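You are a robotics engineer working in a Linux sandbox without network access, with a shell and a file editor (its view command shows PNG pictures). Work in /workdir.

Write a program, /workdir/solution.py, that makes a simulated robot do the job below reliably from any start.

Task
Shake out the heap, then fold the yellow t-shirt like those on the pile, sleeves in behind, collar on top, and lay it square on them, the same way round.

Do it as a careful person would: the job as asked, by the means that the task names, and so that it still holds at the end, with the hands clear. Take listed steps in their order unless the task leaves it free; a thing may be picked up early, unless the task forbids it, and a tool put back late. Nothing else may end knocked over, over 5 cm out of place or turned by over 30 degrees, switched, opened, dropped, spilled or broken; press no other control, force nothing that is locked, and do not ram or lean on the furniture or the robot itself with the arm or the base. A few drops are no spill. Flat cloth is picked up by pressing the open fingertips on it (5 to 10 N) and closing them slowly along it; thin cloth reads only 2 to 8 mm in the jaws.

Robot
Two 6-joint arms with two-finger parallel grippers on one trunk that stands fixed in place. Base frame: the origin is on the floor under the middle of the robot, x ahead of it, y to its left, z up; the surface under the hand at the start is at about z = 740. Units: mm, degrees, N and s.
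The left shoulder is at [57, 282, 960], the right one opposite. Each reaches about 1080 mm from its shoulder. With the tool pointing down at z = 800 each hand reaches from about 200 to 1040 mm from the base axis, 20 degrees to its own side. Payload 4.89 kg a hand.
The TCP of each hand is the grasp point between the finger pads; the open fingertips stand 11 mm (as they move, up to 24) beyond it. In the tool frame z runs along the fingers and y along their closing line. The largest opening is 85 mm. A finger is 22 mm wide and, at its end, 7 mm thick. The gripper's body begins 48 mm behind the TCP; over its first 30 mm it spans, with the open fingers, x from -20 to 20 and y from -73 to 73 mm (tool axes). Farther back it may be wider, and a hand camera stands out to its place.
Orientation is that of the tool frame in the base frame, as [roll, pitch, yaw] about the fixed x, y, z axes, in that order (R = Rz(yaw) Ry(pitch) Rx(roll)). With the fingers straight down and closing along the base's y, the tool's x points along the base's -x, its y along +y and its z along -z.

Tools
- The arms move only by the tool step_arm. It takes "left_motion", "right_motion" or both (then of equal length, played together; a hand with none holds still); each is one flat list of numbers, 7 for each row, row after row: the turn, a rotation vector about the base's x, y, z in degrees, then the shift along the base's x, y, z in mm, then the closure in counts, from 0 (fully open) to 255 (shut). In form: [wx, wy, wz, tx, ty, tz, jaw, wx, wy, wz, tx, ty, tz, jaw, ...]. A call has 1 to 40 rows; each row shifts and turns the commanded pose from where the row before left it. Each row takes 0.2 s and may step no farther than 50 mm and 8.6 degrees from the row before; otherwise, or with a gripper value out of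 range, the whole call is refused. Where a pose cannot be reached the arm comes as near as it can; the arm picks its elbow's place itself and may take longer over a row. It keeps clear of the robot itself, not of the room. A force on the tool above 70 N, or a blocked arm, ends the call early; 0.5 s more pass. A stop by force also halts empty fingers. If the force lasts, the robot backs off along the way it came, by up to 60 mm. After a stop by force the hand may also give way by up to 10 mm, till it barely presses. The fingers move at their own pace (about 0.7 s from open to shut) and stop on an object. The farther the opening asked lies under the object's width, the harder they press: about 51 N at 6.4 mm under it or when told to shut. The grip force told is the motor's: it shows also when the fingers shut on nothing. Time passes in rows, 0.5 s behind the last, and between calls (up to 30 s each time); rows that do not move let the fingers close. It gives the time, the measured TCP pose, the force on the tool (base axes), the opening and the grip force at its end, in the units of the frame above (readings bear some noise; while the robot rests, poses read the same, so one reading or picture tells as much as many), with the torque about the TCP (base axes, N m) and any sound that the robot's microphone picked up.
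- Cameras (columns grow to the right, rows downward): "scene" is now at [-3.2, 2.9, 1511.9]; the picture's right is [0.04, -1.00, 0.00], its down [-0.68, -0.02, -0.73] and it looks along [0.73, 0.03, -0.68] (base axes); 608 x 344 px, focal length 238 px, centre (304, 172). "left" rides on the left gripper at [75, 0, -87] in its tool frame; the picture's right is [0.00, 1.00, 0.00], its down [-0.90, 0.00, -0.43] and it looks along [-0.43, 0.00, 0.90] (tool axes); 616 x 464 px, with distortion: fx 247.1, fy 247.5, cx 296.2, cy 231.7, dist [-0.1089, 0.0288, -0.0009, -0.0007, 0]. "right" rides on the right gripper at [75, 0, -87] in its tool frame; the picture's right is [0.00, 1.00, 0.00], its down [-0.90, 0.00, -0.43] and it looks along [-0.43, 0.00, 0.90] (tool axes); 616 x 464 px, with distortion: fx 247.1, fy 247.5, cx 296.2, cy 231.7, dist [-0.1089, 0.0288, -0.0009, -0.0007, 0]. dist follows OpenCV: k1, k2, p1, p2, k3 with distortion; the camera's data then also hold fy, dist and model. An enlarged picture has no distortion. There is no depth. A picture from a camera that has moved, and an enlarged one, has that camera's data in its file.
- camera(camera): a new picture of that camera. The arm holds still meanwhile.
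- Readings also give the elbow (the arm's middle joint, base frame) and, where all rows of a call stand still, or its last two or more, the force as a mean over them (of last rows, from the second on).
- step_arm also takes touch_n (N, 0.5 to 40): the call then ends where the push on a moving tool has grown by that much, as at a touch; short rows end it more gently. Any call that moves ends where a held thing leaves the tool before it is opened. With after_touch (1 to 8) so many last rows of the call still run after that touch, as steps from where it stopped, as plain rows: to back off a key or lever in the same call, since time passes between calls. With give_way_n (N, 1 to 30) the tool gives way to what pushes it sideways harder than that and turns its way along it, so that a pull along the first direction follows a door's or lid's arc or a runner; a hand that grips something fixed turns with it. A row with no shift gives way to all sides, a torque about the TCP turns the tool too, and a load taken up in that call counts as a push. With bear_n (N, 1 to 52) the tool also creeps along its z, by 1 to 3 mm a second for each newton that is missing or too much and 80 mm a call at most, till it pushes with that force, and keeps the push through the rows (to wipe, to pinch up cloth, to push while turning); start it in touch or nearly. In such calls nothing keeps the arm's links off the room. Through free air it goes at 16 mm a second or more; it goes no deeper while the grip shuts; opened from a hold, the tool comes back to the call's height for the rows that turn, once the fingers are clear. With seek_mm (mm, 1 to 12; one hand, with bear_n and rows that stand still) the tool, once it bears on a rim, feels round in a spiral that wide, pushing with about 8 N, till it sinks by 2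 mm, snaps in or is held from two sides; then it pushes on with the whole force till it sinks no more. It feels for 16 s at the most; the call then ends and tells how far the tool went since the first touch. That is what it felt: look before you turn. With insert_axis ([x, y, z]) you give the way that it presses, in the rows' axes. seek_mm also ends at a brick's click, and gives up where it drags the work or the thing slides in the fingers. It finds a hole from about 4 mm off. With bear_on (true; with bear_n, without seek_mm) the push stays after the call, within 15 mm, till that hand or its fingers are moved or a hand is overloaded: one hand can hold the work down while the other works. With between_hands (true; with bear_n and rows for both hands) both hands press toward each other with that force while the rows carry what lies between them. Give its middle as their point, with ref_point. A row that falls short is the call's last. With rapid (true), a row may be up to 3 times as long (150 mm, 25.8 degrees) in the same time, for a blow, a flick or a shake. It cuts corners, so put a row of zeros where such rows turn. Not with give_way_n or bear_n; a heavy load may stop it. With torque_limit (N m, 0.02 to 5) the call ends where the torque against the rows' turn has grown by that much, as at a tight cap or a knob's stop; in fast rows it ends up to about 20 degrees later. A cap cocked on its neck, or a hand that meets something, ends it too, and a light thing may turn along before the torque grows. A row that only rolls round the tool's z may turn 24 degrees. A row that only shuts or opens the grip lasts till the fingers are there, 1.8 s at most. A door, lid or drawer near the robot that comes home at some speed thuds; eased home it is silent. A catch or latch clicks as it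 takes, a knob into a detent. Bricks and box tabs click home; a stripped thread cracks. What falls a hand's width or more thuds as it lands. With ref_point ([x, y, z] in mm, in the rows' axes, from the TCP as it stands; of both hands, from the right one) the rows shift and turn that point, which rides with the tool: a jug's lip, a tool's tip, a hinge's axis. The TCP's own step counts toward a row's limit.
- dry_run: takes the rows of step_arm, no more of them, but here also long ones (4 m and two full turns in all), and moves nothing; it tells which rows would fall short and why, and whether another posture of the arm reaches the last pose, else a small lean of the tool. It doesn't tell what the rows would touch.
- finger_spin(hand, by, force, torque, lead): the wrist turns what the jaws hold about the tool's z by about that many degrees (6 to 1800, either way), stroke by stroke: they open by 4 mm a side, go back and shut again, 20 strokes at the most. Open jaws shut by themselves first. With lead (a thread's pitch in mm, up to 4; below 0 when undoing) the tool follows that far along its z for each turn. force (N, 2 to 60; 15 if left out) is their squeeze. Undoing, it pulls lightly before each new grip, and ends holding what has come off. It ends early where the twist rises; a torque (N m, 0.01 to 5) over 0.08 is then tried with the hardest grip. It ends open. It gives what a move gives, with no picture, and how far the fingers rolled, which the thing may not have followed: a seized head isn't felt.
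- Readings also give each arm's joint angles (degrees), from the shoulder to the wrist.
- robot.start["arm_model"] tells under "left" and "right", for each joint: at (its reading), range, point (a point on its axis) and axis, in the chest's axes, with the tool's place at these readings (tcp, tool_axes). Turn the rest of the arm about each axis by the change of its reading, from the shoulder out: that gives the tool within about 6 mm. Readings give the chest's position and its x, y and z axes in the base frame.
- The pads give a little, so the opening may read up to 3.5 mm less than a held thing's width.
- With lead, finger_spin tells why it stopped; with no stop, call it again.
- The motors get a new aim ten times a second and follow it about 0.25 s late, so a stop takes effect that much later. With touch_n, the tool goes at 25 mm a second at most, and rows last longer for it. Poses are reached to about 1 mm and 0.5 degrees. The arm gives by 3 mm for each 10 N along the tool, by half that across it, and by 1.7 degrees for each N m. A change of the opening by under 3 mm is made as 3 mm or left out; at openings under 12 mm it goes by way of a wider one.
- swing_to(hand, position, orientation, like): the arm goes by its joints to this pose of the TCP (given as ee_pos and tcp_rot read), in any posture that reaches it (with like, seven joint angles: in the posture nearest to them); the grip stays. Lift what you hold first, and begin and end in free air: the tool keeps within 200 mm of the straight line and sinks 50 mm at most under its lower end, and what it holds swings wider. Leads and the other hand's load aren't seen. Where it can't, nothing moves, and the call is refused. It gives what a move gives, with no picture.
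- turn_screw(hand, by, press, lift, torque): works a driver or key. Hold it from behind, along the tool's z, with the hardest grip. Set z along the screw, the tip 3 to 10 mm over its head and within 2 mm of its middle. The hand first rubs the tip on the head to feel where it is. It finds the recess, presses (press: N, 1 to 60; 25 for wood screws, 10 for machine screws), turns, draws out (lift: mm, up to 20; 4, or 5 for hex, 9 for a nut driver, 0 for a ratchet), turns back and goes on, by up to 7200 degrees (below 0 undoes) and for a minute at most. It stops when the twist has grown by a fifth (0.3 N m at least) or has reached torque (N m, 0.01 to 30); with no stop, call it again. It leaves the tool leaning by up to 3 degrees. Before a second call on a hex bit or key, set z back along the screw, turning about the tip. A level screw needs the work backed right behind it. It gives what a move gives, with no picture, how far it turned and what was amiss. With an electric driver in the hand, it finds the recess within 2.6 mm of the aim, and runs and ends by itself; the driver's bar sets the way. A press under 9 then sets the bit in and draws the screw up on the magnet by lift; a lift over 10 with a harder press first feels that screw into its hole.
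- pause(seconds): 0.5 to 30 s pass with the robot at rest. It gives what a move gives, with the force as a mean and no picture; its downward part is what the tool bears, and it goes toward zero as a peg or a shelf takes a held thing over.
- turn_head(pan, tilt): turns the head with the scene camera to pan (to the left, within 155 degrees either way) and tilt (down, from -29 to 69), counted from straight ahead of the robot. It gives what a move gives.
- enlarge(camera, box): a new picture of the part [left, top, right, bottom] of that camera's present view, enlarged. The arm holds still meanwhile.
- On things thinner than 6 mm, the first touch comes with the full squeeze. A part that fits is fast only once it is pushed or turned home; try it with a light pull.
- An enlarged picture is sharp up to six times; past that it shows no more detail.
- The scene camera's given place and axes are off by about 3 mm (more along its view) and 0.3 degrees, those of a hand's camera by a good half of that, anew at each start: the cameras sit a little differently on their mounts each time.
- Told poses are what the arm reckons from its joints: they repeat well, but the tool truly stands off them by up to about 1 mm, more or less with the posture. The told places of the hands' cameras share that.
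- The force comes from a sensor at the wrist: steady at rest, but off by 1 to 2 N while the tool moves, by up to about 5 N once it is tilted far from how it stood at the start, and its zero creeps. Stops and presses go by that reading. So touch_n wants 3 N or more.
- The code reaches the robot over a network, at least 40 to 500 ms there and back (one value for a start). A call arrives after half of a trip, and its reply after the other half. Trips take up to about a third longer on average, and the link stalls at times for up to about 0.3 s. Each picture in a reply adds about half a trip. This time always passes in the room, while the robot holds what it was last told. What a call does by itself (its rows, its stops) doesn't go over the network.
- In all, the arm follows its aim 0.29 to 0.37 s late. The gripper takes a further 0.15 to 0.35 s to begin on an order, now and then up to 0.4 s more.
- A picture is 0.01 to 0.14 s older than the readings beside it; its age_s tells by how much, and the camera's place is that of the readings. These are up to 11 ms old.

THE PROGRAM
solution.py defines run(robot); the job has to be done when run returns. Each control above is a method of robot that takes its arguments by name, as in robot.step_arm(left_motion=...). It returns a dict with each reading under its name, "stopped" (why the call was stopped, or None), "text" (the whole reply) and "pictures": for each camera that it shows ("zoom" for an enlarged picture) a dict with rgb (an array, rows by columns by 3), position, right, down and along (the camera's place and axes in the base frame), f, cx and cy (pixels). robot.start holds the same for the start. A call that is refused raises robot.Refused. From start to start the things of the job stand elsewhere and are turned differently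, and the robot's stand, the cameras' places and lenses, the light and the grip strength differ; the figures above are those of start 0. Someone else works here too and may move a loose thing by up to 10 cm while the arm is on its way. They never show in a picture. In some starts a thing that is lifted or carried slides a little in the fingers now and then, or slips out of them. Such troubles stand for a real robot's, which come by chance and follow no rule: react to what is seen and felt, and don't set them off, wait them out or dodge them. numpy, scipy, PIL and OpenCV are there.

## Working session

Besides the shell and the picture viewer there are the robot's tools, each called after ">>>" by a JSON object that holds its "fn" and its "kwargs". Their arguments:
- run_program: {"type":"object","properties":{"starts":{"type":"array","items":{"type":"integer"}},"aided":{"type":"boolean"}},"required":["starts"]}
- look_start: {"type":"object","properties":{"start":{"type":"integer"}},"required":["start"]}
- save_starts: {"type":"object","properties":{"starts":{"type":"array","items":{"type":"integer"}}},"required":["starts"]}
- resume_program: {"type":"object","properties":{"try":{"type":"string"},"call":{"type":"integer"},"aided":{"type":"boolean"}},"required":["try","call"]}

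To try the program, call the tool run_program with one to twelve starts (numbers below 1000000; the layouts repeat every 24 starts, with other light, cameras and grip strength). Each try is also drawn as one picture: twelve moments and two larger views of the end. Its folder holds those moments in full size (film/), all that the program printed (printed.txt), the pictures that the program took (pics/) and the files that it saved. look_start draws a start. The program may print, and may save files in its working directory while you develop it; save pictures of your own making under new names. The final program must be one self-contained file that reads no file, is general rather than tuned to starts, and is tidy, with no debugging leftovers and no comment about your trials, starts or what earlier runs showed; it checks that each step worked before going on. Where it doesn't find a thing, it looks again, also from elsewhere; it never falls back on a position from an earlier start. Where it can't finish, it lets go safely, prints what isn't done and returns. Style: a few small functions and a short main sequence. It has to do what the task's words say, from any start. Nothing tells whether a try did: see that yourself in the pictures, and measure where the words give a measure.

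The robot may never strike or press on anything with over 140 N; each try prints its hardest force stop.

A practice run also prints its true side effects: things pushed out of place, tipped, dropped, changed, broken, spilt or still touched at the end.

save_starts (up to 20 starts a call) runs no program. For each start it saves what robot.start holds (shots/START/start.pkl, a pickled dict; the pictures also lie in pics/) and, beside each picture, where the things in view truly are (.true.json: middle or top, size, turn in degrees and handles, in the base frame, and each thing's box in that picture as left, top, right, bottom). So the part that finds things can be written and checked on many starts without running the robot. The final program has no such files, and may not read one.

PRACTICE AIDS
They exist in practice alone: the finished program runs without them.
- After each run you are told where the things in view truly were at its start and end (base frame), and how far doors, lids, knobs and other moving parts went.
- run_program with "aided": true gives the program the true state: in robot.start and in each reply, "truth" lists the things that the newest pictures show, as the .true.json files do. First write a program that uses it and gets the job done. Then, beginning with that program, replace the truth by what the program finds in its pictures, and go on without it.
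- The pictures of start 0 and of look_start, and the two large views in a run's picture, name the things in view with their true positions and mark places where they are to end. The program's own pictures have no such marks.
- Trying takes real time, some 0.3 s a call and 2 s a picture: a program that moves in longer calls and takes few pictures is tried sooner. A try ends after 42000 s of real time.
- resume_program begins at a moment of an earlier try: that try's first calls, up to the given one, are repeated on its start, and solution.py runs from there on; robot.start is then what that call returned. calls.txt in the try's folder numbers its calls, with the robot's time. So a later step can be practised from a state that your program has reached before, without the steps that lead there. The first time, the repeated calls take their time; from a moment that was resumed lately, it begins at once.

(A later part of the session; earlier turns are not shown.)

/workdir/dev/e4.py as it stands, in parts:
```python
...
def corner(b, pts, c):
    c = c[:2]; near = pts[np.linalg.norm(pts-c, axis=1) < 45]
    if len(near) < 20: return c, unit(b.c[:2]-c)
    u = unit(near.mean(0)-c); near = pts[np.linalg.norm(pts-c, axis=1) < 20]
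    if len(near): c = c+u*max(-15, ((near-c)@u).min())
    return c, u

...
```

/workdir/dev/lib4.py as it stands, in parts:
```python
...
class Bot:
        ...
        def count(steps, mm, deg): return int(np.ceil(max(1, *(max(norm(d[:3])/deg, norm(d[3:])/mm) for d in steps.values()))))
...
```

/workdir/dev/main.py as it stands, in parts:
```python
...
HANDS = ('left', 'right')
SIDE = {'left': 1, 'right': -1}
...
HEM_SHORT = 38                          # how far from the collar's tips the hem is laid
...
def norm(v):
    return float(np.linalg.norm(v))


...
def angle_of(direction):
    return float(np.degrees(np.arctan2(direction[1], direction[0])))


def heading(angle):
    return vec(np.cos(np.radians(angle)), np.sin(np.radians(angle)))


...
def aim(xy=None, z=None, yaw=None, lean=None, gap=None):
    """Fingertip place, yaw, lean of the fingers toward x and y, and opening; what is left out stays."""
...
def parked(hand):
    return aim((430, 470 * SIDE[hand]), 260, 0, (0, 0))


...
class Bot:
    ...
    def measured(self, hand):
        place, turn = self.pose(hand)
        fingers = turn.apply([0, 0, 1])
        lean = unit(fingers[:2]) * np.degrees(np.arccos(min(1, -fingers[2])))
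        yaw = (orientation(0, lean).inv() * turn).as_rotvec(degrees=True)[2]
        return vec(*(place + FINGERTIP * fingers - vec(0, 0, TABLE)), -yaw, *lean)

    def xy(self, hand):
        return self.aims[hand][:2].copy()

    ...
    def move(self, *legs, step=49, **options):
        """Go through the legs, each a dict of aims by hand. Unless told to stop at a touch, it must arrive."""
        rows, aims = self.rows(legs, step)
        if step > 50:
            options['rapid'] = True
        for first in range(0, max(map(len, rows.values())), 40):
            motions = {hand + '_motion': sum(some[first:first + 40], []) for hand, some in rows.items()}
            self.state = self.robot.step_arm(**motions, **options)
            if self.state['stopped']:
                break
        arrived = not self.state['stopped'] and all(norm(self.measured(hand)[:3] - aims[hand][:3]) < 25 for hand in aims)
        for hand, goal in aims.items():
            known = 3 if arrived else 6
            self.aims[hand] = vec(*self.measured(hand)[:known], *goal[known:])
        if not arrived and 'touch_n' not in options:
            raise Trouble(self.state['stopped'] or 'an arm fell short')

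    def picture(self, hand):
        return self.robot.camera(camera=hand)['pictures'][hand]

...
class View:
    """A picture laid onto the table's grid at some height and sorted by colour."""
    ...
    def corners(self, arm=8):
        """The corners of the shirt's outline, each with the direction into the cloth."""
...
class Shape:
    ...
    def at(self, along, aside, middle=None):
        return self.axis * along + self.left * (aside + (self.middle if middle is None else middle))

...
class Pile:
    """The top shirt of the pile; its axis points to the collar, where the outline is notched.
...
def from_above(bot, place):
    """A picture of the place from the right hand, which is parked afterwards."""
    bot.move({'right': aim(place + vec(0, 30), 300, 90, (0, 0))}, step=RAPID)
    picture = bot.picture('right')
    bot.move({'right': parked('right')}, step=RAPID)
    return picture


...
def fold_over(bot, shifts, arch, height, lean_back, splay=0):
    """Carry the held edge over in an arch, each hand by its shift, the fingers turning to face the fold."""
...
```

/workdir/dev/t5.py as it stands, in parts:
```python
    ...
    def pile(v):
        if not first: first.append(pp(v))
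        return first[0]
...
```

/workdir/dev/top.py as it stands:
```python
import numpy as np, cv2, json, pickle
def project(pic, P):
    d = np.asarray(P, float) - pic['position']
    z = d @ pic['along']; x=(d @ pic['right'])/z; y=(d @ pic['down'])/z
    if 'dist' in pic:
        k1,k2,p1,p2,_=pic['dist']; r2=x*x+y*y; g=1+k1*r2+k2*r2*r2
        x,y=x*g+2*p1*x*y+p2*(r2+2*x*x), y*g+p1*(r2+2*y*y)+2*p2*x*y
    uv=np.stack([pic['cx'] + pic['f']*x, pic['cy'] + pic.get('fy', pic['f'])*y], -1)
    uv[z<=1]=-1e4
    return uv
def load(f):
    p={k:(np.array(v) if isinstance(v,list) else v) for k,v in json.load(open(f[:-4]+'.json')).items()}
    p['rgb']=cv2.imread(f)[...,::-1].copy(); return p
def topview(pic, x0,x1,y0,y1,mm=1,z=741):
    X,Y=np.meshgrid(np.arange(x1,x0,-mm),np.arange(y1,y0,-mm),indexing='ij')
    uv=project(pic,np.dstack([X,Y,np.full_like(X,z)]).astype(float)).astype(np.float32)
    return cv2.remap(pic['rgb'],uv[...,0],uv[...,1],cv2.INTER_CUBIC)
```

```bash
cd /workdir; sed -n 330,730p dev/main.py
```

```text
class Pile:
    """The top shirt of the pile; its axis points to the collar, where the outline is notched.

    Given a place, it is the whole stack there, the yellow shirt included.
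    """

    def __init__(self, picture, height=40, place=None):
        view = View(picture, height - 3)
        mask = view.green & (GRID[..., 0] < 1120)
        if place is not None:
            mask = (view.green | view.yellow) & (np.linalg.norm(GRID - place, axis=2) < 200)
        points = GRID[main_patch(mask)]
        if len(points) * CELL ** 2 < 20000:
            raise Trouble('the pile is not in view')
        centre, size, angle = cv2.minAreaRect(points.astype(np.float32))
        self.centre, self.height, self.length, self.width = vec(*centre), height, max(size), min(size)
        axis = heading(angle + (90 if size[1] > size[0] else 0))
        axis *= np.sign(axis[0])
        far, near = (np.sum(sign * (points - centre) @ axis > self.length / 2 - 22) for sign in (1, -1))
        self.axis = -axis if near < 0.8 * far else axis
        self.lane = max(0, self.centre[1] + 325)  # the y along which the shirt is folded, clear of the pile

    def faces(self):
        """The inward normal of each side, with the pile's size along it."""
        return [(sign * normal, size) for sign in (1, -1)
                for normal, size in ((self.axis, self.length), (left_of(self.axis), self.width))]


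def find(bot, what):
    """Apply `what` to a picture of the whole table; where it fails, turn the head and look again."""
    for pan in (-20, 20, 0):
        with suppress(Trouble):
            return what(bot.enlarge((340, -680), (1040, 520)))
        bot.turn_head(pan)
    return what(bot.enlarge((200, -750), (1150, 750)))


def shirt_box(picture):
    points = View(picture).points
    if len(points) * CELL ** 2 < 12000:
        raise Trouble('the shirt is not in view')
    return points.min(0) - 70, points.max(0) + 70


def look(bot):
    """An enlarged view of the shirt."""
    return View(bot.enlarge(*find(bot, shirt_box)), error=bot.scene_error)


def from_above(bot, place):
    """A picture of the place from the right hand, which is parked afterwards."""
    bot.move({'right': aim(place + vec(0, 30), 300, 90, (0, 0))}, step=RAPID)
    picture = bot.picture('right')
    bot.move({'right': parked('right')}, step=RAPID)
    return picture


# ---------------------------------------------------------------- handling the pile

def measure_pile(bot, pile):
    """Feel the pile's height with the right hand, then take its pose from above."""
    bot.move({'right': aim(pile.centre, 200, 90, (0, 0), 0)}, {'right': aim(z=85)}, step=RAPID)
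    bot.move({'right': aim(z=5)}, step=5, touch_n=3)
    height = bot.aims['right'][2] + 1
    if height < 15:
        raise Trouble('the pile has moved')
    bot.move({'right': aim(z=height + 60)}, step=RAPID)
    pile = Pile(from_above(bot, pile.centre), height)
    if pile.axis[0] < 0.5:
        raise Trouble('the pile lies turned too far for the hands to lay the shirt on it')
    return pile


def push_pile(bot, pile, shift):
    """Slide the pile with the open jaws of the right hand, set low behind it and in line with its middle.

    The wrist leans away from what lies on top, but never out beyond the table's right edge.
    """
    normal, size = max(pile.faces(), key=lambda face: face[0] @ shift)
    way = normal + left_of(normal) * np.clip(shift @ left_of(normal) / (shift @ normal), -0.6, 0.6)
    lean = -5 if normal[1] > 0.7 else 20
    start = pile.centre - way * (size / 2 + 14 - 0.4 * lean)
    end = start + way * (shift @ normal)
    yaw = (angle_of(normal) + 135) % 180 - 135
    bot.move({'right': aim(start - normal * 26, 150, yaw, normal * lean, 78)}, {'right': aim(z=50)}, step=RAPID)
    bot.move({'right': aim(z=-2)}, step=5, touch_n=4)
    low = bot.aims['right'][2]
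    if low > 15:
        raise Trouble('there is no room for the fingers beside the pile')
    bot.move({'right': aim(start, low + 1)}, {'right': aim(end, low + 1, lean=normal * lean)}, step=20)
    bot.move({'right': aim(gap=85)})
    bot.move({'right': aim(end - normal * 20)}, {'right': aim(z=150)}, step=RAPID)


def lean_over(pile, shift=(0, 0)):
    """How far the left hand has to lean to let the packet hang over the pile's far edge, were that shifted."""
    tip = pile.centre + shift + pile.axis * (pile.length / 2 + 22) + left_of(pile.axis) * GRIP_HALF
    return norm(reachable_lean('left', vec(*tip, pile.height + 200, 0, 0, 0, 0)))


def bring_near(bot, pile):
    """Where the left hand cannot reach over the pile, slide it by the shortest way until it can."""
    for _ in range(2):
        if lean_over(pile) <= 42:
            break
        shifts = [heading(angle_of(pile.axis) + slant) * way for way in range(30, 400, 10) for slant in range(90, 121, 5)]
        shift = next((shift for shift in shifts if lean_over(pile, shift) <= 32), shifts[-1])
        push_pile(bot, pile, shift)
        pile = Pile(from_above(bot, pile.centre + shift), pile.height)
    return pile


def push_home(bot, pile, home):
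    """Slide the pile back to where it stood."""
    for _ in range(3):
        if norm(home.centre - pile.centre) < 20:
            return
        try:
            push_pile(bot, pile, home.centre - pile.centre)
        except Trouble:
            let_go(bot)
        pile = Pile(from_above(bot, home.centre), pile.height, home.centre)
    if norm(home.centre - pile.centre) > 40:
        print('Not done: the pile does not stand where it stood.')


# ---------------------------------------------------------------- handling cloth
# A spot is a point on the cloth's edge and the direction into the cloth; spots come in dicts by hand.

def hover(bot, spots, yaws, gap):
    """Bring the hands over their spots, the farther one higher so that the arms may cross."""
    def over(hand, edge, inward):
        yaw = yaws[hand] + (angle_of(inward) - yaws[hand]) % 180 - 90
        return aim(edge + inward * 6, np.interp(edge[0], (500, 800), (85, 130)), yaw, (0, 0), gap)

    bot.move({hand: over(hand, *spot) for hand, spot in spots.items()}, step=RAPID)


def check_unmoved(bot, view):
    now = View(bot.enlarge(view.points.min(0) - 70, view.points.max(0) + 70), error=bot.scene_error)
    if np.sum((now.yellow != view.yellow) & (now.yellow | now.wood)) > 0.15 * view.cloth.sum():
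        raise Trouble('the shirt has moved')


def refine(bot, view, spots):
    """The spots as the cameras of the hands over them place them."""
    closes = {hand: View(bot.picture(hand)) for hand in spots}
    shifts = {hand: view.shift_to(closes[hand], edge) for hand, (edge, _) in spots.items()}
    shifts = {hand: shift for hand, shift in shifts.items() if shift is not None}
    if len(shifts) < len(spots):
        check_unmoved(bot, view)
    mean = np.mean(list(shifts.values()) or [vec(0, 0)], 0)
    bot.scene_error = bot.scene_error + mean
    return {hand: (closes[hand].edge(edge + shifts.get(hand, mean), -inward), inward)
            for hand, (edge, inward) in spots.items()}


def pinch(bot, spots, deep, outside=10, height=2, tilt=0):
    """Press the open jaws down astride the edge and close them toward the inner finger.

    On a thick stack, a tilt keeps the outer finger low enough to gather the bottom layer.
    """
    def jaws(gap, z):
        lean = tilt * (1.8 - 0.8 * gap / opening)
        z += (gap / 2 + 4) * np.sin(np.radians(lean)) + np.sqrt(57 ** 2 - (gap / 2 - 5) ** 2) - 57
        return {hand: aim(edge + inward * (deep - gap / 2), z, yaws[hand], inward * lean, gap)
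                for hand, (edge, inward) in spots.items()}

    opening = deep + outside
    yaws = {hand: bot.aims[hand][3] + (angle_of(inward) - bot.aims[hand][3]) % 180 - 90
            for hand, (_, inward) in spots.items()}
    gaps = [opening] * 3 + [*np.linspace(opening, 14, int(opening / 9)), 0]
    bot.move(jaws(opening, height + 30), jaws(opening, height))
    bot.move(*[jaws(gap, height) for gap in gaps], bear_n=8 if tilt else 7)
    if any(bot.gap(hand) < 0.6 for hand in spots):
        raise Trouble('a hand came up empty')


def take_edges(bot, view, spots, yaws, deep, outside=10, **how):
    hover(bot, spots, yaws, deep + outside)
    pinch(bot, refine(bot, view, spots), deep, outside, **how)


def take_corner(bot, view, hand, score, deep):
    """Pinch the corner of the outline that scores highest."""
    if not view.corners():
        raise Trouble('the shirt shows no corner')
    tip, inward = max(view.corners(), key=lambda corner: score(corner[0]))
    hover(bot, {hand: (tip, inward)}, {hand: -25 * SIDE[hand]}, deep + 10)
    alike = [corner for corner in View(bot.picture(hand)).corners() if norm(corner[0] - tip) < 24 and corner[1] @ inward > 0.7]
    if not alike:
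        check_unmoved(bot, view)
    pinch(bot, {hand: min(alike or [(tip, inward)], key=lambda corner: norm(corner[0] - tip))}, deep)


def fold_over(bot, shifts, arch, height, lean_back, splay=0):
    """Carry the held edge over in an arch, each hand by its shift, the fingers turning to face the fold."""
    starts = {hand: bot.xy(hand) for hand in shifts}
    legs = []
    for part in np.arange(1, 9) / 8:
        way = (1 - np.cos(np.pi * part)) / 4 + part / 2
        rise = arch * np.sqrt(max(0, way * (1 - way)))
        legs.append({hand: aim(starts[hand] + shift * way, 2 + rise * norm(shift) + height * min(1, 3 * part),
                               lean=-(unit(shift) * lean_back + vec(0, SIDE[hand] * splay)) * part)
                     for hand, shift in shifts.items()})
    bot.move(*legs)


def release(bot, gap=24):
    """Open the jaws, draw them back along the fingers, and park the hands."""
    def way_out(hand):
        z, lean = bot.aims[hand][2], bot.aims[hand][4:6]
        fingers = finger_axis(reachable_lean(hand, bot.aims[hand]))
        z += 0.35 * gap * norm(fingers[:2])
        xy, top = bot.xy(hand) - 35 * fingers[:2], z - 35 * fingers[2]
        aside = aim((np.clip(xy[0], 430, 760), xy[1] + 110 * SIDE[hand]), max(190, z), lean=(0, 0))
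        return [aim(z=z, gap=gap), aim(xy, top, lean=lean * 0.85), aim(xy, top + 50, lean=lean * 0.5), aside, parked(hand)]

    legs = [dict(zip(HANDS, aims)) for aims in zip(*map(way_out, HANDS))]
    bot.move(legs[0])
    bot.move(*legs[1:], step=RAPID)


def let_go(bot):
    """Lower whatever is held, open the jaws and park the hands, if need be one at a time."""
    holding = [hand for hand in HANDS if bot.aims[hand][6] == 0 and bot.gap(hand) > 0.6]
    if holding:
        with suppress(Trouble):
            bot.move({hand: aim(z=min(70, bot.aims[hand][2])) for hand in holding})
    with suppress(Trouble):
        return release(bot, gap=40)
    for hand in HANDS + HANDS[:1]:
        with suppress(Trouble):
            bot.move({hand: aim(z=200, lean=(0, 0))}, {hand: parked(hand)})


# ---------------------------------------------------------------- the steps

def shake_out(bot, view, shape, pile):
    """Draw the heap out by one corner, take the corner farthest from it, shake, and lay the shirt down."""
    def both(x, z):
        return abreast(vec(x, pile.lane), half, z)

    take_corner(bot, view, 'left', lambda tip: tip @ heading(115), 20)
    grip = bot.xy('left')
    end = np.clip(grip + 330 * unit(grip - view.points.mean(0) + vec(25, 0)), (420, -100), (850, 520))
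    bot.move({'left': aim(z=40)}, {'left': aim(grip + (end - grip) * 0.36, 55)}, {'left': aim(end, 35)})
    take_corner(bot, look(bot), 'right', lambda tip: norm(tip - end), 26)
    half = max(bot.span() / 2, 215)
    bot.move({hand: aim(z=60) for hand in HANDS}, both(620, 450))
    half = 300
    bot.move(both(620, 450), step=10, touch_n=3)
    half = bot.span() / 2 - 8
    bot.move(both(620, 450), *[both(720, 500), both(620, 430)] * 2, both(620, 430), step=149)
    bot.move(both(850, 400), both(460, 45), both(425, 14), step=60)
    release(bot)


def spread(bot, view, shape, pile):
    """Lift the hem until the sleeves hang free, and lay the shirt out to its full length."""
    def both(x, z, lean_back=0):
        return abreast(vec(x, pile.lane), half, z, lean_back=lean_back)

    corners = {hand: shape.at(shape.far, SIDE[hand] * (shape.width / 2 - 16)) for hand in HANDS}
    take_edges(bot, view, {hand: (view.edge(corner, shape.axis, 25), -shape.axis) for hand, corner in corners.items()},
               CROSSWISE, 22)
    half, length = bot.span() / 2 + 3, shape.length - 22
    near = max(390, np.mean([bot.xy(hand)[0] for hand in HANDS]) - length)
    bot.move(both(near + 0.85 * length, 0.35 * length), both(near + 0.45 * length, 0.8 * length),
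             both(near - 30, length + 12))
    bot.move(both(near + 0.4 * length, 0.85 * (length + 12)), both(780, 45, 40), both(800, 11, 50))
    release(bot)


def fold_side(bot, view, shape, pile, side):
    """Fold one side in by its hem corner and its sleeve, to leave the pile's width."""
    half, out = pile.width / 2 + 3, side * shape.left
    middle = shape.middle if side > 0 else shape.middle + shape.width / 2 - half
    top = view.points[view.points @ shape.axis < shape.near + shape.length / 2]
    cuff = top[top @ out > (top @ out).max() - 14].mean(0)
    edges = (view.edge(shape.at(shape.far - 22, side * 155, middle), out), view.edge(cuff, out))
    spots = {hand: (edge, -out) for hand, edge in zip(HANDS[::side], edges)}
    take_edges(bot, view, spots, dict.fromkeys(HANDS, 0), 22)
    fold_over(bot, {hand: -2 * out * (edge @ out - side * middle - half - 20) for hand, (edge, _) in spots.items()},
              arch=0.7, height=10 if side > 0 else 13, lean_back=50)
    release(bot)


def fold_left(bot, view, shape, pile):
    fold_side(bot, view, shape, pile, 1)


def fold_right(bot, view, shape, pile):
    fold_side(bot, view, shape, pile, -1)


def fold_hem(bot, view, shape, pile):
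    """Lay the hem just short of the collar."""
    spots = {hand: (view.edge(shape.at(shape.far, SIDE[hand] * GRIP_HALF), shape.axis), -shape.axis)
             for hand in HANDS}
    take_edges(bot, view, spots, CROSSWISE, 26, height=4.5)
    half, middle = bot.span() / 2 + 1, np.mean(shape.sides(shape.near + 40, shape.near + 90))
    fold_over(bot, {hand: shape.at(shape.near + HEM_SHORT + 22, SIDE[hand] * half, middle) - bot.xy(hand) for hand in HANDS},
              arch=0.6, height=16, lean_back=45, splay=5)
    release(bot, gap=28)


def turn_over(bot, view, shape, pile):
    """Take the packet by its fold, let it hang, and lay it on the pile toward the robot, collar first."""
    def lifted(back, up):
        return abreast(grip - axis * back * hang, half, up * hang, axis, splay=3)

    def laid(ahead, up, lean):
        return abreast(goal + pile.axis * ahead, half, pile.height + up, pile.axis, -lean, splay=6)

    axis, middle = shape.axis, np.mean(shape.sides(shape.far - 80, shape.far - 30))
    spots = {hand: (view.edge(shape.at(shape.far, SIDE[hand] * GRIP_HALF, middle), axis), -axis) for hand in HANDS}
    take_edges(bot, view, spots, CROSSWISE, 30, outside=14, height=3, tilt=8)
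    if min(map(bot.gap, HANDS)) < 4:
        raise Trouble('a hand has missed the lower layers')
    grip, half = (bot.xy('left') + bot.xy('right')) / 2, bot.span() / 2 + 2
    hang = grip @ axis - shape.near - 4
    goal = pile.centre - pile.axis * (hang / 2 - 8)
    bot.move(lifted(0.04, 0.2), lifted(0.2, 0.55), lifted(0.55, 0.9), lifted(0.7, 1 + (pile.height + 30) / hang),
             laid(hang + 20, hang + 30, 20))
    if min(map(bot.gap, HANDS)) < 0.6:
        raise Trouble('the packet has slipped from a hand')
    bot.move(laid(hang + 15, hang - 5, 20), laid(hang / 2 + 32, hang / 2 + 12, 25))
    bot.move(laid(45, 28, 35), laid(0, 14, 35), step=30)
    release(bot, gap=30)


def lies_square(bot, pile):
    """Whether the shirt's edges lie within 25 mm of the pile's."""
    points = View(from_above(bot, pile.centre), pile.height + 8).points - pile.centre
    return len(points) > 0 and all(abs(np.percentile(points @ normal, 99.8) - size / 2) < 25
                                   for normal, size in pile.faces())


def lay_on_pile(bot, view, shape, pile):
    """Turn the packet onto the pile, and leave that where it stood. Tells whether the packet lies square."""
    home = measure_pile(bot, pile)
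    pile = bring_near(bot, home)
    try:
        turn_over(bot, view, shape, pile)
        return lies_square(bot, pile)
    except Trouble:
        let_go(bot)
        raise
    finally:
        push_home(bot, pile, home)


# Each step, with the measures that the shirt must have for it to begin.
STEPS = (
    (shake_out, None),
    (spread, dict(length=(270, 480), width=(295, 345), span=(330, 540))),
    (fold_left, dict(length=(410, 480), width=(295, 345), span=(390, 540))),
    (fold_right, dict(length=(410, 480), width=(220, 285), span=(270, 390))),
    (fold_hem, dict(length=(410, 480), width=(160, 220), span=(160, 240))),
    (lay_on_pile, dict(length=(190, 280), width=(160, 220), span=(160, 240))),
)


def fold_and_lay(bot):
    """Work through the steps. Where a look shows that one failed, go back to the last one that fits the shirt."""
    stage = 0
    for _ in range(len(STEPS) + 6):
        pile, view = find(bot, Pile), look(bot)
        shape = Shape(view.points)
        while stage and not shape.fits(**STEPS[stage][1]):
            stage -= 1
        if STEPS[stage][0] is fold_left and view.shows_print():
            stage = 0
        step = STEPS[stage][0]
        try:
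            square = step(bot, view, shape, pile)
        except Trouble as trouble:
            print(f'{step.__name__}: {trouble}')
            let_go(bot)
            continue
        if step is lay_on_pile:
            return square
        stage += 1
    raise Trouble(f'the shirt is not folded and on the pile; the last step tried was {step.__name__}')


def run(robot):
    bot = Bot(robot)
    try:
        bot.move({hand: parked(hand) for hand in HANDS}, step=RAPID)
        if not fold_and_lay(bot):
            raise Trouble('the shirt does not lie square on the pile')
        print('The shirt lies folded on the pile.')
    except (Trouble, robot.Refused) as trouble:
        let_go(bot)
        print(f'Not done: {trouble}.')
```

```bash
cd /workdir; cat dev/wrap.py; echo ------; cat dev/ends.py; echo ------; cat dev/score.py; ls runs | tail -30
```

```text
# ================= development wrapper =================
import sys, time
_LOG = open('log.txt', 'w'); _W0 = time.time()
def log(*a): print(*a, file=_LOG, flush=True)
def _r(v): return np.round(v).astype(int).tolist()
def _truth(rep, tag):
    for t in rep.get('truth') or []:
        if 'yellow' in t['name']:
            log('  TRUTH', tag, 'ABCD', _r(t['own_corners']), 'N', _r(t['neck']), 'c', _r(t['centre']), 'open', t['lies_open'], 'top', t['top_z'], 'corners', _r(t['corners']))
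        elif 'green' in t['name'] and tag == 'from_above': log('  PILE', t['centre'], t['yaw'])
_move = Bot.move
def _logged_move(self, *legs, **kw):
    rows, aims = self.rows(legs, kw.get('step', 49)); tag = sys._getframe(1).f_code.co_name
    try: _move(self, *legs, **kw)
    finally:
        s = self.state; txt = f"{tag}[{max(map(len, rows.values()))}] t={s['time']} w={time.time()-_W0:.0f}"
        for h in aims:
            m = self.measured(h)
            txt += f" | {h[0]} {_r(aims[h])} lean{_r(m[4:6])} d{(m[:3]-aims[h][:3]).round(1).tolist()} F{s[h+'_wrist_force']} gap {s[h+'_finger_gap']} gf {s[h+'_gripper_force']}"
        log(txt + (f"  !! {s['stopped']}" if s['stopped'] else ''))
Bot.move = _logged_move
class _Spy:
    def __init__(s, robot): s._r = robot
    def __getattr__(s, k): return getattr(s._r, k)
    def enlarge(s, **kw):
        rep = s._r.enlarge(**kw); f = sys._getframe(2).f_code.co_name
        if f != 'find': _truth(rep, f)
        return rep
    def camera(s, **kw):
        rep = s._r.camera(**kw); f = sys._getframe(2).f_code.co_name
        if f == 'from_above': _truth(rep, f)
        return rep
def _after(cls, name, text):
    old = getattr(cls, name)
    def new(self, *a, **k):
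        out = old(self, *a, **k); log('  ', text(self, out)); return out
    setattr(cls, name, new)
_after(Shape, '__init__', lambda s, o: f'SHAPE ang {angle_of(s.axis):.1f} near {s.near:.0f} far {s.far:.0f} mid {s.middle:.0f} length {s.length:.0f} width {s.width:.0f} span {s.span:.0f} fill {s.fill:.2f}')
_after(Pile, '__init__', lambda s, o: f'pile {s.centre.round(1)} ang {angle_of(s.axis):.1f} {s.length:.0f}x{s.width:.0f} h {s.height:.1f}')
_after(View, 'shift_to', lambda s, o: f'shift {o}')
_run = run
def run(robot):
    extra = before(robot)
    _run(_Spy(robot)) if extra is None else extra(_Spy(robot))
def before(robot): pass
LAYOUTS = {0: (802, 50), 1: (787, -67), 2: (693, -56), 3: (688, -204), 4: (757, -215), 5: (718, 58), 6: (685, -69), 7: (804, 10), 8: (688, 54), 9: (755, 65), 10: (710, -353), 11: (786, 3), 12: (803, 56), 13: (786, 4), 14: (733, 42), 15: (770, 60), 16: (768, 14), 17: (757, 24), 18: (833, 68), 19: (685, -109), 20: (781, -62), 21: (750, -110), 22: (795, 25), 23: (806, -55)}
def layout(robot):
    c = [t for t in robot.start['truth'] if 'yellow' in t['name']][0]['centre']
    return min(LAYOUTS, key=lambda n: norm(vec(*LAYOUTS[n]) - c[:2]))
def peek(bot, up=40, down=230):
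    tip = (bot.aims['right'][:3] + bot.aims['left'][:3]) / 2 + vec(0, 0, TABLE)
    px = project(bot.scene, [tip + vec(dx, dy, dz) for dx in (-120, 120) for dy in (-170, 170) for dz in (up, -min(down, tip[2] - TABLE))])
    box = [*np.clip(px.min(0), 0, (580, 320)), *np.clip(px.max(0), 20, (608, 344))]
    bot.robot.enlarge(camera='scene', box=[int(e) for e in box])
------
import sys,glob,re,json,subprocess,os
# ends.py TRY [index] : an overhead picture of each start, top-down around the place under the camera
t=sys.argv[1]; A=[]
for d in sorted(glob.glob(f'runs/{t}_start*'),key=lambda d:int(d.split('start')[1])):
    F=[f for f in sorted(glob.glob(d+'/pics/*_right.json'))[1:] if json.load(open(f))['position'][2]>1120]
    if not F: continue
    f=F[int(sys.argv[2]) if len(sys.argv)>2 else -1]; p=json.load(open(f))['position']
    A.append(f"{f[:-5]}.png,{p[0]:.0f},{p[1]+45:.0f}")

subprocess.run(['python3','dev/td.py','dev/s.png','4','145','1.15','793']+A)
------
import sys,re,glob,ast,numpy as np
# score.py TRY : true packet edges in the pile's frame, from the aided log
for d in sorted(glob.glob(f'runs/{sys.argv[1]}_start*'),key=lambda d:int(d.split('start')[1])):
    L=open(d+'/log.txt').read().split('\n'); T=[l for l in L if 'TRUTH from_above' in l]
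    if not T: print(d,'-'); continue
    out=[]; pile=None
    for i,l in enumerate(L):
        if l.startswith('  PILE'): m=re.match(r'  PILE (\[.*\]) (.*)',l); pile=(np.array(ast.literal_eval(m[1]))[:2],float(m[2])+90)
        if 'TRUTH from_above' in l:
            g=lambda k: np.array(ast.literal_eval(re.search(k+r' (\[\[.*?\]\]|\[.*?\])',l)[1]),float)
            if g(' c')[2]>780 and pile:
                a=np.radians(pile[1]); R=np.array([[np.cos(a),-np.sin(a)],[np.sin(a),np.cos(a)]]); f=lambda p:((p[...,:2]-pile[0])@R).round().astype(int).tolist()
                print(d[-7:],'corners',sorted(f(g('corners'))),'N',f(g(' N')),g(' N')[2],'hem',f(g('ABCD'))[:2],'top',re.search(r'top (\S+)',l)[1]); break
016_start27
016_start31
016_start34
016_start36
016_start44
016_start46
017_start24
017_start26
017_start30
017_start31
017_start32
017_start33
017_start35
017_start36
017_start37
017_start41
017_start43
017_start46
018_start25
018_start27
018_start28
018_start29
018_start31
018_start33
018_start34
018_start39
018_start41
018_start44
018_start45
018_start47
```

```bash
cd /workdir; python3 dev/score.py 018; grep -n "pile \[" runs/018_start47/log.txt | tail -8; grep -n "PILE" runs/018_start47/log.txt; grep -n "push_pile" runs/018_start47/log.txt | cut -c1-200
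```

```text
start25 corners [[-117, -92], [-117, 91], [94, 92], [96, -86]] N [101, 3] 783.0 hem [[51, 37], [70, -65]] top 812.0
start27 corners [[-108, 88], [-107, -96], [102, 90], [104, -84]] N [111, 2] 783.0 hem [[64, 53], [71, -54]] top 815.0
start28 corners [[-119, 81], [-111, -94], [95, -89], [95, 89]] N [103, -1] 783.0 hem [[64, 41], [66, -67]] top 814.0
start29 corners [[-119, 77], [-110, -98], [88, 100], [105, -78]] N [105, 11] 783.0 hem [[53, 55], [76, -56]] top 817.0
start31 corners [[-113, 88], [-107, -94], [95, 101], [108, -86]] N [111, 16] 783.0 hem [[67, 38], [62, -45]] top 814.0
start33 corners [[-115, -86], [-112, 98], [95, -89], [99, 88]] N [105, -2] 783.0 hem [[50, 41], [70, -53]] top 816.0
start34 corners [[-119, 88], [-115, -88], [98, 91], [102, -74]] N [102, 5] 783.0 hem [[47, 26], [55, -30]] top 813.0
start39 corners [[-115, 85], [-110, -99], [98, 91], [99, -86]] N [109, 1] 783.0 hem [[61, 47], [70, -54]] top 813.0
start41 corners [[-120, 79], [-107, -95], [98, 93], [104, -85]] N [107, 4] 783.0 hem [[64, 35], [68, -48]] top 812.0
start44 corners [[-109, 88], [-103, -94], [106, 89], [112, -86]] N [115, -2] 782.0 hem [[57, 56], [66, -60]] top 817.0
start45 corners [[-112, -93], [-112, 90], [106, 93], [115, -82]] N [116, 6] 782.0 hem [[52, 32], [52, -38]] top 813.0
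start47 corners [[-120, 89], [-114, -84], [93, 92], [98, -90]] N [106, -4] 783.0 hem [[52, 41], [72, -59]] top 813.0
42:   pile [ 838.9 -269.6] ang -11.3 219x177 h 40.0
53:   pile [ 838.1 -268.8] ang -12.9 218x177 h 40.0
64:   pile [ 838.1 -268.8] ang -12.9 218x177 h 40.0
74:   pile [ 851.3 -270.7] ang -12.5 215x179 h 41.3
84:   pile [ 804.2 -108.3] ang -14.0 215x178 h 41.3
108:   pile [ 822.9 -261.5] ang -14.0 255x199 h 41.3
118:   pile [ 827.  -262.3] ang -14.4 255x198 h 41.3
128:   pile [ 827.3 -261.9] ang -14.5 255x198 h 41.3
72:  PILE [855.0, -270.0, 771.0] -103.0
82:  PILE [807.0, -108.0, 771.0] -104.0
97:  PILE [807.0, -108.0, 771.0] -104.0
106:  PILE [829.0, -264.0, 771.0] -105.0
116:  PILE [833.0, -265.0, 771.0] -105.0
126:  PILE [833.0, -265.0, 771.0] -105.0
75:push_pile[6] t=125.0 w=2912 | r [882, -412, 50, -103, -1, -5, 78] lean[-1, -4] d[-0.3, 0.3, 1.3] F[0.7, 0.4, 0.3] gap 78.1 gf 0.0
76:push_pile[11] t=128.0 w=2923 | r [882, -412, -2, -103, -1, -5, 78] lean[-1, -5] d[-0.7, 0.3, 0.2] F[1.1, 0.2, 0.5] gap 78.1 gf 0.1
77:push_pile[11] t=131.9 w=2943 | r [837, -225, -1, -103, -1, -5, 78] lean[-1, -5] d[0.4, -0.7, -0.7] F[0.4, -0.5, 0.4] gap 78.1 gf 0.2
78:push_pile[1] t=133.6 w=2949 | r [837, -225, -2, -103, -1, -5, 85] lean[-1, -5] d[-0.1, 0.0, 0.1] F[0.6, -0.1, 0.3] gap 85.3 gf 0.1
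79:push_pile[3] t=135.2 w=2954 | r [832, -244, 150, -103, -1, -5, 85] lean[-1, -5] d[-0.4, -0.7, 0.2] F[0.1, 0.3, 0.6] gap 85.3 gf 0.0
99:push_pile[7] t=171.4 w=3872 | r [780, 23, 50, -104, -5, -19, 78] lean[-3, -18] d[-1.0, 1.0, 0.1] F[1.9, -0.8, 1.8] gap 78.5 gf 0.1
100:push_pile[11] t=174.4 w=3878 | r [779, 23, -2, -104, -5, -19, 78] lean[-4, -19] d[-0.2, -0.2, 0.5] F[1.5, -1.0, 1.6] gap 78.5 gf 0.0
101:push_pile[11] t=177.5 w=3941 | r [821, -165, 0, -104, -5, -19, 78] lean[-5, -20] d[-0.2, 0.6, 2.1] F[0.3, 2.1, 4.7] gap 79.2 gf 1.6
102:push_pile[1] t=180.0 w=3979 | r [820, -165, 2, -104, -5, -19, 85] lean[-5, -19] d[-0.2, -0.7, -2.0] F[2.3, -0.1, 2.1] gap 85.3 gf 0.5
103:push_pile[3] t=182.3 w=3991 | r [826, -146, 150, -104, -5, -19, 85] lean[-5, -19] d[0.1, 1.2, -0.9] F[2.2, -1.1, 1.4] gap 85.3 gf 0.0
109:push_pile[5] t=191.0 w=4014 | r [671, -214, 50, -14, 19, -5, 78] lean[19, -5] d[0.3, 1.1, 1.0] F[0.9, -1.0, 2.7] gap 78.5 gf 0.1
110:push_pile[11] t=194.1 w=4022 | r [671, -213, -2, -14, 19, -5, 78] lean[20, -5] d[0.4, -0.8, -0.9] F[0.3, -0.6, 3.1] gap 78.5 gf 0.1
111:push_pile[4] t=195.7 w=4038 | r [724, -229, -2, -14, 19, -5, 78] lean[19, -5] d[-0.8, 0.4, -0.1] F[-0.1, -0.4, 2.5] gap 78.5 gf 0.1
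112:push_pile[1] t=197.4 w=4074 | r [723, -229, -2, -14, 19, -5, 85] lean[20, -5] d[0.3, -0.1, 0.2] F[0.4, -0.2, 2.9] gap 85.3 gf 0.0
113:push_pile[3] t=199.7 w=4098 | r [705, -224, 150, -14, 19, -5, 85] lean[19, -5] d[0.7, 0.9, -0.2] F[-0.1, -0.8, 3.1] gap 85.3 gf 0.0
119:push_pile[5] t=206.8 w=4120 | r [675, -212, 50, -14, 19, -5, 78] lean[19, -5] d[-0.6, -2.1, 0.6] F[0.2, -0.4, 3.0] gap 78.5 gf 0.1
120:push_pile[11] t=210.7 w=4129 | r [675, -214, -2, -14, 19, -5, 78] lean[19, -5] d[0.1, 0.7, -0.4] F[0.6, -0.6, 3.3] gap 78.5 gf 0.0
121:push_pile[4] t=212.4 w=4144 | r [725, -227, -1, -14, 19, -5, 78] lean[20, -5] d[-0.3, 0.8, -0.1] F[-0.7, -0.6, 2.7] gap 78.5 gf 0.0
122:push_pile[1] t=214.1 w=4183 | r [725, -226, -1, -14, 19, -5, 85] lean[20, -5] d[0.1, -0.1, 0.2] F[0.2, -1.2, 2.9] gap 85.3 gf 0.0
123:push_pile[3] t=215.5 w=4205 | r [706, -222, 150, -14, 19, -5, 85] lean[19, -5] d[0.9, -0.3, -1.1] F[0.5, -0.9, 2.4] gap 85.3 gf 0.1
```

```bash
cd /workdir; for s in 25 27 28 29 31 33 34 39 41 44 45 47; do echo "== $s"; grep "PILE" runs/018_start$s/log.txt | tr '\n' ' '; echo; grep "pile \[" runs/018_start$s/log.txt | tail -4 | tr '\n' ' '; echo; done; cat dev/mock2.py | head -60
```

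```text
== 25
  PILE [741.0, -353.0, 771.0] -90.0   PILE [710.0, -295.0, 771.0] -90.0   PILE [710.0, -295.0, 771.0] -90.0   PILE [731.0, -349.0, 771.0] -91.0 
   pile [ 722.5 -348.3] ang 1.6 222x176 h 40.0    pile [ 737. -350.] ang -0.0 214x176 h 42.9    pile [ 707. -293.] ang -0.0 214x178 h 42.9    pile [ 719. -346.] ang -0.0 250x208 h 42.9 
== 27
  PILE [711.0, -467.0, 771.0] -89.0   PILE [664.0, -356.0, 771.0] -86.0   PILE [664.0, -356.0, 771.0] -86.0   PILE [701.0, -468.0, 771.0] -87.0 
   pile [ 696.1 -468.5] ang 2.4 217x178 h 40.0    pile [ 710.5 -467. ] ang 1.2 213x176 h 41.2    pile [ 663.7 -357.2] ang 4.9 213x177 h 41.2    pile [ 704.4 -465.7] ang 3.7 245x201 h 41.2 
== 28
  PILE [748.0, -430.0, 771.0] -89.0   PILE [696.0, -309.0, 771.0] -87.0   PILE [696.0, -309.0, 771.0] -87.0   PILE [739.0, -429.0, 771.0] -88.0 
   pile [ 734.8 -430. ] ang 2.0 222x178 h 40.0    pile [ 747. -429.] ang -0.0 214x178 h 41.5    pile [ 695.9 -310.6] ang 3.7 215x178 h 41.5    pile [ 734.8 -429. ] ang 1.1 249x208 h 41.5 
== 29
  PILE [859.0, -230.0, 771.0] -78.0   PILE [826.0, -177.0, 771.0] -73.0   PILE [826.0, -177.0, 771.0] -73.0   PILE [855.0, -231.0, 771.0] -74.0 
   pile [ 846. -227.] ang 14.0 220x177 h 40.0    pile [ 857.7 -231.6] ang 13.5 218x179 h 37.7    pile [ 825.8 -180.4] ang 18.4 218x179 h 37.7    pile [ 851.4 -233.6] ang 22.2 254x216 h 37.7 
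== 31
  PILE [682.0, -211.0, 771.0] -93.0   PILE [682.0, -211.0, 771.0] -93.0 
   pile [ 666.2 -210.5] ang -1.8 217x178 h 40.0    pile [ 666.2 -210.4] ang -1.9 217x178 h 40.0    pile [ 666.2 -210.6] ang -1.8 217x178 h 40.0    pile [ 680.2 -212.7] ang -2.6 216x177 h 41.8 
== 33
  PILE [724.0, -229.0, 771.0] -74.0   PILE [724.0, -229.0, 771.0] -74.0 
   pile [ 720.6 -226.9] ang 16.4 222x178 h 40.0    pile [ 720.5 -226.6] ang 15.9 221x179 h 40.0    pile [ 720.6 -226.9] ang 16.4 222x178 h 40.0    pile [ 722.3 -228.8] ang 16.1 214x177 h 40.8 
== 34
  PILE [598.0, -563.0, 771.0] -92.0   PILE [545.0, -447.0, 771.0] -96.0   PILE [545.0, -447.0, 771.0] -96.0   PILE [588.0, -565.0, 771.0] -102.0 
   pile [ 584.5 -567.2] ang -1.2 221x178 h 40.0    pile [ 600.  -564.4] ang -1.8 217x178 h 41.7    pile [ 545.8 -448. ] ang -5.9 216x180 h 41.7    pile [ 585.  -558.7] ang -10.5 253x199 h 41.7 
== 39
  PILE [820.0, -242.0, 771.0] -100.0   PILE [794.0, -145.0, 771.0] -97.0   PILE [794.0, -145.0, 771.0] -97.0   PILE [809.0, -241.0, 771.0] -98.0 
   pile [ 809.5 -238.9] ang -7.8 222x177 h 40.0    pile [ 818.3 -242.1] ang -9.5 215x178 h 41.0    pile [ 792.2 -145.2] ang -6.1 215x178 h 41.0    pile [ 803.7 -242.3] ang -8.3 245x207 h 41.0 
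== 41
  PILE [742.0, -287.0, 771.0] -92.0   PILE [742.0, -287.0, 771.0] -92.0 
   pile [ 727. -288.] ang -0.0 222x176 h 40.0    pile [ 727. -288.] ang -0.0 222x176 h 40.0    pile [ 726.1 -286.9] ang -1.2 222x178 h 40.0    pile [ 741. -290.] ang -0.0 218x176 h 42.3 
== 44
  PILE [914.0, -329.0, 771.0] -84.0   PILE [812.0, -182.0, 771.0] -86.0   PILE [812.0, -182.0, 771.0] -86.0   PILE [901.0, -335.0, 771.0] -93.0 
   pile [ 907.1 -331.4] ang 7.4 218x178 h 40.0    pile [ 912.4 -330.4] ang 6.3 215x179 h 40.4    pile [ 811.1 -184.1] ang 4.8 215x179 h 40.4    pile [ 904.8 -338.2] ang -1.6 244x211 h 40.4 
== 45
  PILE [848.0, -381.0, 771.0] -100.0   PILE [778.0, -174.0, 771.0] -103.0   PILE [778.0, -174.0, 771.0] -103.0   PILE [833.0, -382.0, 771.0] -109.0 
   pile [ 830.2 -371.6] ang -9.1 215x177 h 40.0    pile [ 846.1 -382.1] ang -10.1 215x179 h 42.5    pile [ 776.8 -175.6] ang -12.0 215x180 h 42.5    pile [ 830.8 -378.1] ang -18.7 253x201 h 42.5 
== 47
  PILE [855.0, -270.0, 771.0] -103.0   PILE [807.0, -108.0, 771.0] -104.0   PILE [807.0, -108.0, 771.0] -104.0   PILE [829.0, -264.0, 771.0] -105.0   PILE [833.0, -265.0, 771.0] -105.0   PILE [833.0, -265.0, 771.0] -105.0 
   pile [ 804.2 -108.3] ang -14.0 215x178 h 41.3    pile [ 822.9 -261.5] ang -14.0 255x199 h 41.3    pile [ 827.  -262.3] ang -14.4 255x198 h 41.3    pile [ 827.3 -261.9] ang -14.5 255x198 h 41.3 
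"""Kinematic stand-in with drawn pictures of a shirt that follows the main line."""
import sys, os, json, pickle, importlib, numpy as np, cv2
sys.path[:0]=['/workdir','/workdir/dev']; os.chdir('/tmp')
from mock import Mock, Refused
from kin import ik
from top import load
import solution as S
from solution import vec, heading, left_of
def parts(h,p,R):
    m,j,k=ik(h,p,R)
    if k is None: return {}
    n=k['n']; E,W1,W=k['E'],k['W1'],k['W']
    return dict(fore=(E-n*10,W1+n*124), w1=(W1+n*124,W1), w2=(W1,W), tool=(W,p-48*k['z']))
def seg(a,b):
    t=np.linspace(0,1,15)[:,None]; P=a[0]+(a[1]-a[0])*t; Q=b[0]+(b[1]-b[0])*t
    return np.linalg.norm(P[:,None]-Q[None],axis=2).min()
def outline(f,origin,angle):
    v=S.View(load(f)); c=max(cv2.findContours(v.cloth.astype(np.uint8),cv2.RETR_EXTERNAL,cv2.CHAIN_APPROX_NONE)[0],key=len)
    p=S.GRID[c[::2,0,1],c[::2,0,0]]-origin; a=heading(angle); return np.c_[p@a,p@left_of(a)]
R8='/workdir/runs/011_start8/pics/%03d_zoom.png'
SH=dict(heap=outline(R8%3,(688,54),94),dragged=outline(R8%11,(666,494),91),laid=outline(R8%25,(415,114),0),flat=outline(R8%38,(785,114),0),side=outline(R8%50,(785,114),0),strip=outline(R8%61,(785,114),0))
rect=lambda x0,x1,w: np.array([[x0,-w],[x1,-w],[x1,w],[x0,w]],float)
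class M(Mock):
    def __init__(s,start):
        super().__init__(start); T=json.load(open(f'/workdir/shots/{start}/pics/000_scene.true.json'))['things']; t=T[0]
        g=([t for t in T if 'green' in t['name']] or [dict(centre=[700,-230 if start==0 else -370],yaw=-90)])[0]
        s.pc,s.pa=vec(*g['centre'][:2]),g['yaw']+90; c=vec(*t['centre'][:2]); s.da=S.angle_of(vec(*t['own_corners'][3][:2])-c)
        s.start['truth']=T; s.cloth=(SH['heap'],c,s.da,3); s.stage=0; s.pushed=[]; s.home=s.pc.copy(); s.held=False; s.tight={}; s.low={}
    def tip(s,h): p,R=s.P[h]; return (p+R.apply([0,0,24]))
    def moved(s):
        L,R=parts('left',*s.P['left']),parts('right',*s.P['right'])
        d=min((round(seg(L[a],R[b])),a,b) for a in L for b in R)
        if d[0]<118: s.tight[s.calls]=min(d,s.tight.get(s.calls,d))
        held=[h for h in s.P if s.gap[h]<1 and (s.held or s.stage<4 or s.tip(h)[2]<760)]; mid=(s.tip('left')+s.tip('right'))[:2]/2
        if s.stage==0 and held==['left']: s.cloth=(SH['dragged'],s.tip('left')[:2],s.da,3)
        if s.held and not held:
            s.stage+=1
            if s.stage==1: s.cloth=(SH['laid'],mid,0,3)
            if s.stage==2: s.o=mid
            if s.stage in(2,3,4): s.cloth=(SH[{2:'flat',3:'side',4:'strip'}[s.stage]],s.o,0,3)
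            if s.stage==5: s.cloth=(rect(-S.HEM_SHORT-22,215-S.HEM_SHORT,94) if mid[0]<600 else rect(-185,35,94),mid,0,3)
            if s.stage>=6: s.cloth=(rect(-112,112,93),s.pc,s.pa,49)
        s.held=bool(held)
        t=s.tip('right'); d=t[:2]-s.pc; a=heading(s.pa)
        if t[2]<748 and s.gap['right']>76 and abs(d@a)<124 and abs(d@left_of(a))<104:
            mv=t[:2]-s.last; s.pc=s.pc+mv; s.pushed.append(mv)
            if s.stage>=6: s.cloth=(rect(-106,106,93),s.pc,s.pa,49)
        s.last=t[:2]
    def touched(s,i,n): return s.tip('right')[2]<781 and s.gap['right']<70 if s.stage>=4 else np.linalg.norm(s.tip('left')-s.tip('right'))>505
    def draw(s,pic,w,h):
        im=np.zeros((h,w,3),np.uint8); im[:]=(215,190,150)
        green=np.array([[-108,-88],[90,-88],[108,-50],[92,-30],[92,30],[108,50],[90,88],[-108,88]],float)
        for (p,o,a,z),col in (((green,s.pc,s.pa,38),(40,140,80)),(s.cloth,(210,175,40))):
            q=o+p[:,:1]*heading(a)+p[:,1:]*left_of(heading(a))
            q=np.vstack([np.linspace(q[i-1],q[i],2 if len(q)>20 else 20) for i in range(len(q))])
            q=q[(np.c_[q,np.full(len(q),740+z)]-pic['position'])@pic['along']>40]
            if len(q): cv2.fillPoly(im,[(S.project(pic,np.c_[q,np.full(len(q),740+z)])*16).astype(np.int32)],col,shift=4)
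        pic['rgb']=im; return pic
    def enlarge(s,camera,box):
        assert box[2]>box[0] and box[3]>box[1], box
```

```bash
cd /workdir; cp dev/main.py dev/main_v3.py; python3 - <<'E'
p='dev/main.py'; s=open(p).read()
old='''        pile = Pile(from_above(bot, home.centre), pile.height, home.centre)
'''
new='''        pile = Pile(from_above(bot, home.centre), pile.height, home.centre)
        pile.length, pile.width = home.length, home.width  # from above, the packet makes the stack look larger
'''
assert s.count(old)==1; s=s.replace(old,new)
old='''        if norm(home.centre - pile.centre) < 20:
            return
'''
new='''        if norm(home.centre - pile.centre) < 22:
            return
'''
assert s.count(old)==1; s=s.replace(old,new)
old='goal = pile.centre - pile.axis * (hang / 2 - 8)'; assert s.count(old)==1
s=s.replace(old,'goal = pile.centre - pile.axis * (hang / 2 - 10)')
old='''    """Turn the packet onto the pile, and leave that where it stood. Tells whether the packet lies square."""'''
assert s.count(old)==1
s=s.replace(old,'''    """Turn the packet onto the pile and leave the pile where it stood. Tells whether the packet lies square."""''')
open(p,'w').write(s)
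E
awk 'length>120{print FILENAME": "FNR": "length}' dev/main.py; python3 -m pyflakes dev/main.py 2>&1 | head; cat dev/main.py dev/wrap.py > solution.py; time python3 dev/mock2.py 10 22 23 2>&1 | tail -20
```

```text
dev/main.py: 190: 121
dev/main.py: 437: 122
dev/main.py: 522: 127
dev/main.py: 549: 123
dev/main.py: 635: 125
python3.13: No module named pyflakes
  REACH call 57 {'right': (6, array([ 442., -509.,  816.]), 636, {'j1': -49, 'sh': 6, 'el': 155, 'j5': 67, 'j6': -134})}
  REACH call 58 {'right': (0, array([ 442., -509.,  821.]), 634, {'j1': -49, 'sh': 5, 'el': 155, 'j5': 67, 'j6': -134})}
  REACH call 59 {'right': (0, array([ 428., -513.,  853.]), 619, {'j1': -49, 'sh': -7, 'el': 153, 'j5': 70, 'j6': -135})}
The shirt lies folded on the pile.
10 t 140 calls 68 cpu 4 stage 6 tight {} push 136 off [ -1. -13.]
  REACH call 39 {'left': (0, array([399., 163., 808.]), 625, {'j1': 24, 'sh': 30, 'el': 153, 'j5': 100, 'j6': -71})}
The shirt lies folded on the pile.
22 t 144 calls 68 cpu 4 stage 6 tight {} push 227 off [ -2. -13.]
The shirt lies folded on the pile.
23 t 145 calls 68 cpu 4 stage 6 tight {} push 177 off [ -3. -13.]
real	0m12.758s
user	0m12.542s
sys	0m0.650s
```

```bash
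cd /workdir; python3 - <<'E'
p='dev/main.py'; s=open(p).read()
def rep(old,new):
    global s
    assert s.count(old)==1, old
    s=s.replace(old,new)
rep('''        arrived = not self.state['stopped'] and all(norm(self.measured(hand)[:3] - aims[hand][:3]) < 25 for hand in aims)
''','''        miss = max(norm(self.measured(hand)[:3] - aims[hand][:3]) for hand in aims)
        arrived = not self.state['stopped'] and miss < 25
''')
rep('''        shifts = [heading(angle_of(pile.axis) + slant) * way for way in range(30, 400, 10) for slant in range(90, 121, 5)]
''','''        shifts = [heading(angle_of(pile.axis) + slant) * way
                  for way in range(30, 400, 10) for slant in range(90, 121, 5)]
''')
rep('''    alike = [corner for corner in View(bot.picture(hand)).corners() if norm(corner[0] - tip) < 24 and corner[1] @ inward > 0.7]
''','''    alike = [corner for corner in View(bot.picture(hand)).corners()
             if norm(corner[0] - tip) < 24 and corner[1] @ inward > 0.7]
''')
rep('''        return [aim(z=z, gap=gap), aim(xy, top, lean=lean * 0.85), aim(xy, top + 50, lean=lean * 0.5), aside, parked(hand)]
''','''        return [aim(z=z, gap=gap), aim(xy, top, lean=lean * 0.85), aim(xy, top + 50, lean=lean * 0.5),
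                aside, parked(hand)]
''')
rep('''    fold_over(bot, {hand: shape.at(shape.near + HEM_SHORT + 22, SIDE[hand] * half, middle) - bot.xy(hand) for hand in HANDS},
              arch=0.6, height=16, lean_back=45, splay=5)
''','''    shifts = {hand: shape.at(shape.near + HEM_SHORT + 22, SIDE[hand] * half, middle) - bot.xy(hand) for hand in HANDS}
    fold_over(bot, shifts, arch=0.6, height=16, lean_back=45, splay=5)
''')
open(p,'w').write(s)
import ast,re
t=ast.parse(s)
names=[n.name for n in ast.walk(t) if isinstance(n,(ast.FunctionDef,ast.ClassDef))]+[x.id for n in t.body if isinstance(n,ast.Assign) for x in n.targets]
print('used once:',[n for n in names if len(re.findall(r'\b'+n+r'\b',s))<2])
E
awk 'length>120{print FILENAME": "FNR": "length}' dev/main.py; cat dev/main.py dev/wrap.py > solution.py; python3 dev/mock2.py 10 22 23 7 2>&1 | grep -v REACH; cp dev/main.py solution.py; python3 -c "import solution"; md5sum solution.py
```

```text
used once: ['run']
The shirt lies folded on the pile.
10 t 140 calls 68 cpu 4 stage 6 tight {} push 136 off [ -1. -13.]
The shirt lies folded on the pile.
22 t 144 calls 68 cpu 4 stage 6 tight {} push 227 off [ -2. -13.]
The shirt lies folded on the pile.
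23 t 145 calls 68 cpu 4 stage 6 tight {} push 177 off [ -3. -13.]
The shirt lies folded on the pile.
7 t 113 calls 54 cpu 3 stage 6 tight {23: (117, 'fore', 'tool'), 25: (113, 'fore', 'tool')} push 0 off [0. 0.]
fd1068c30da066d3e5c8adb9e7942927  solution.py
```

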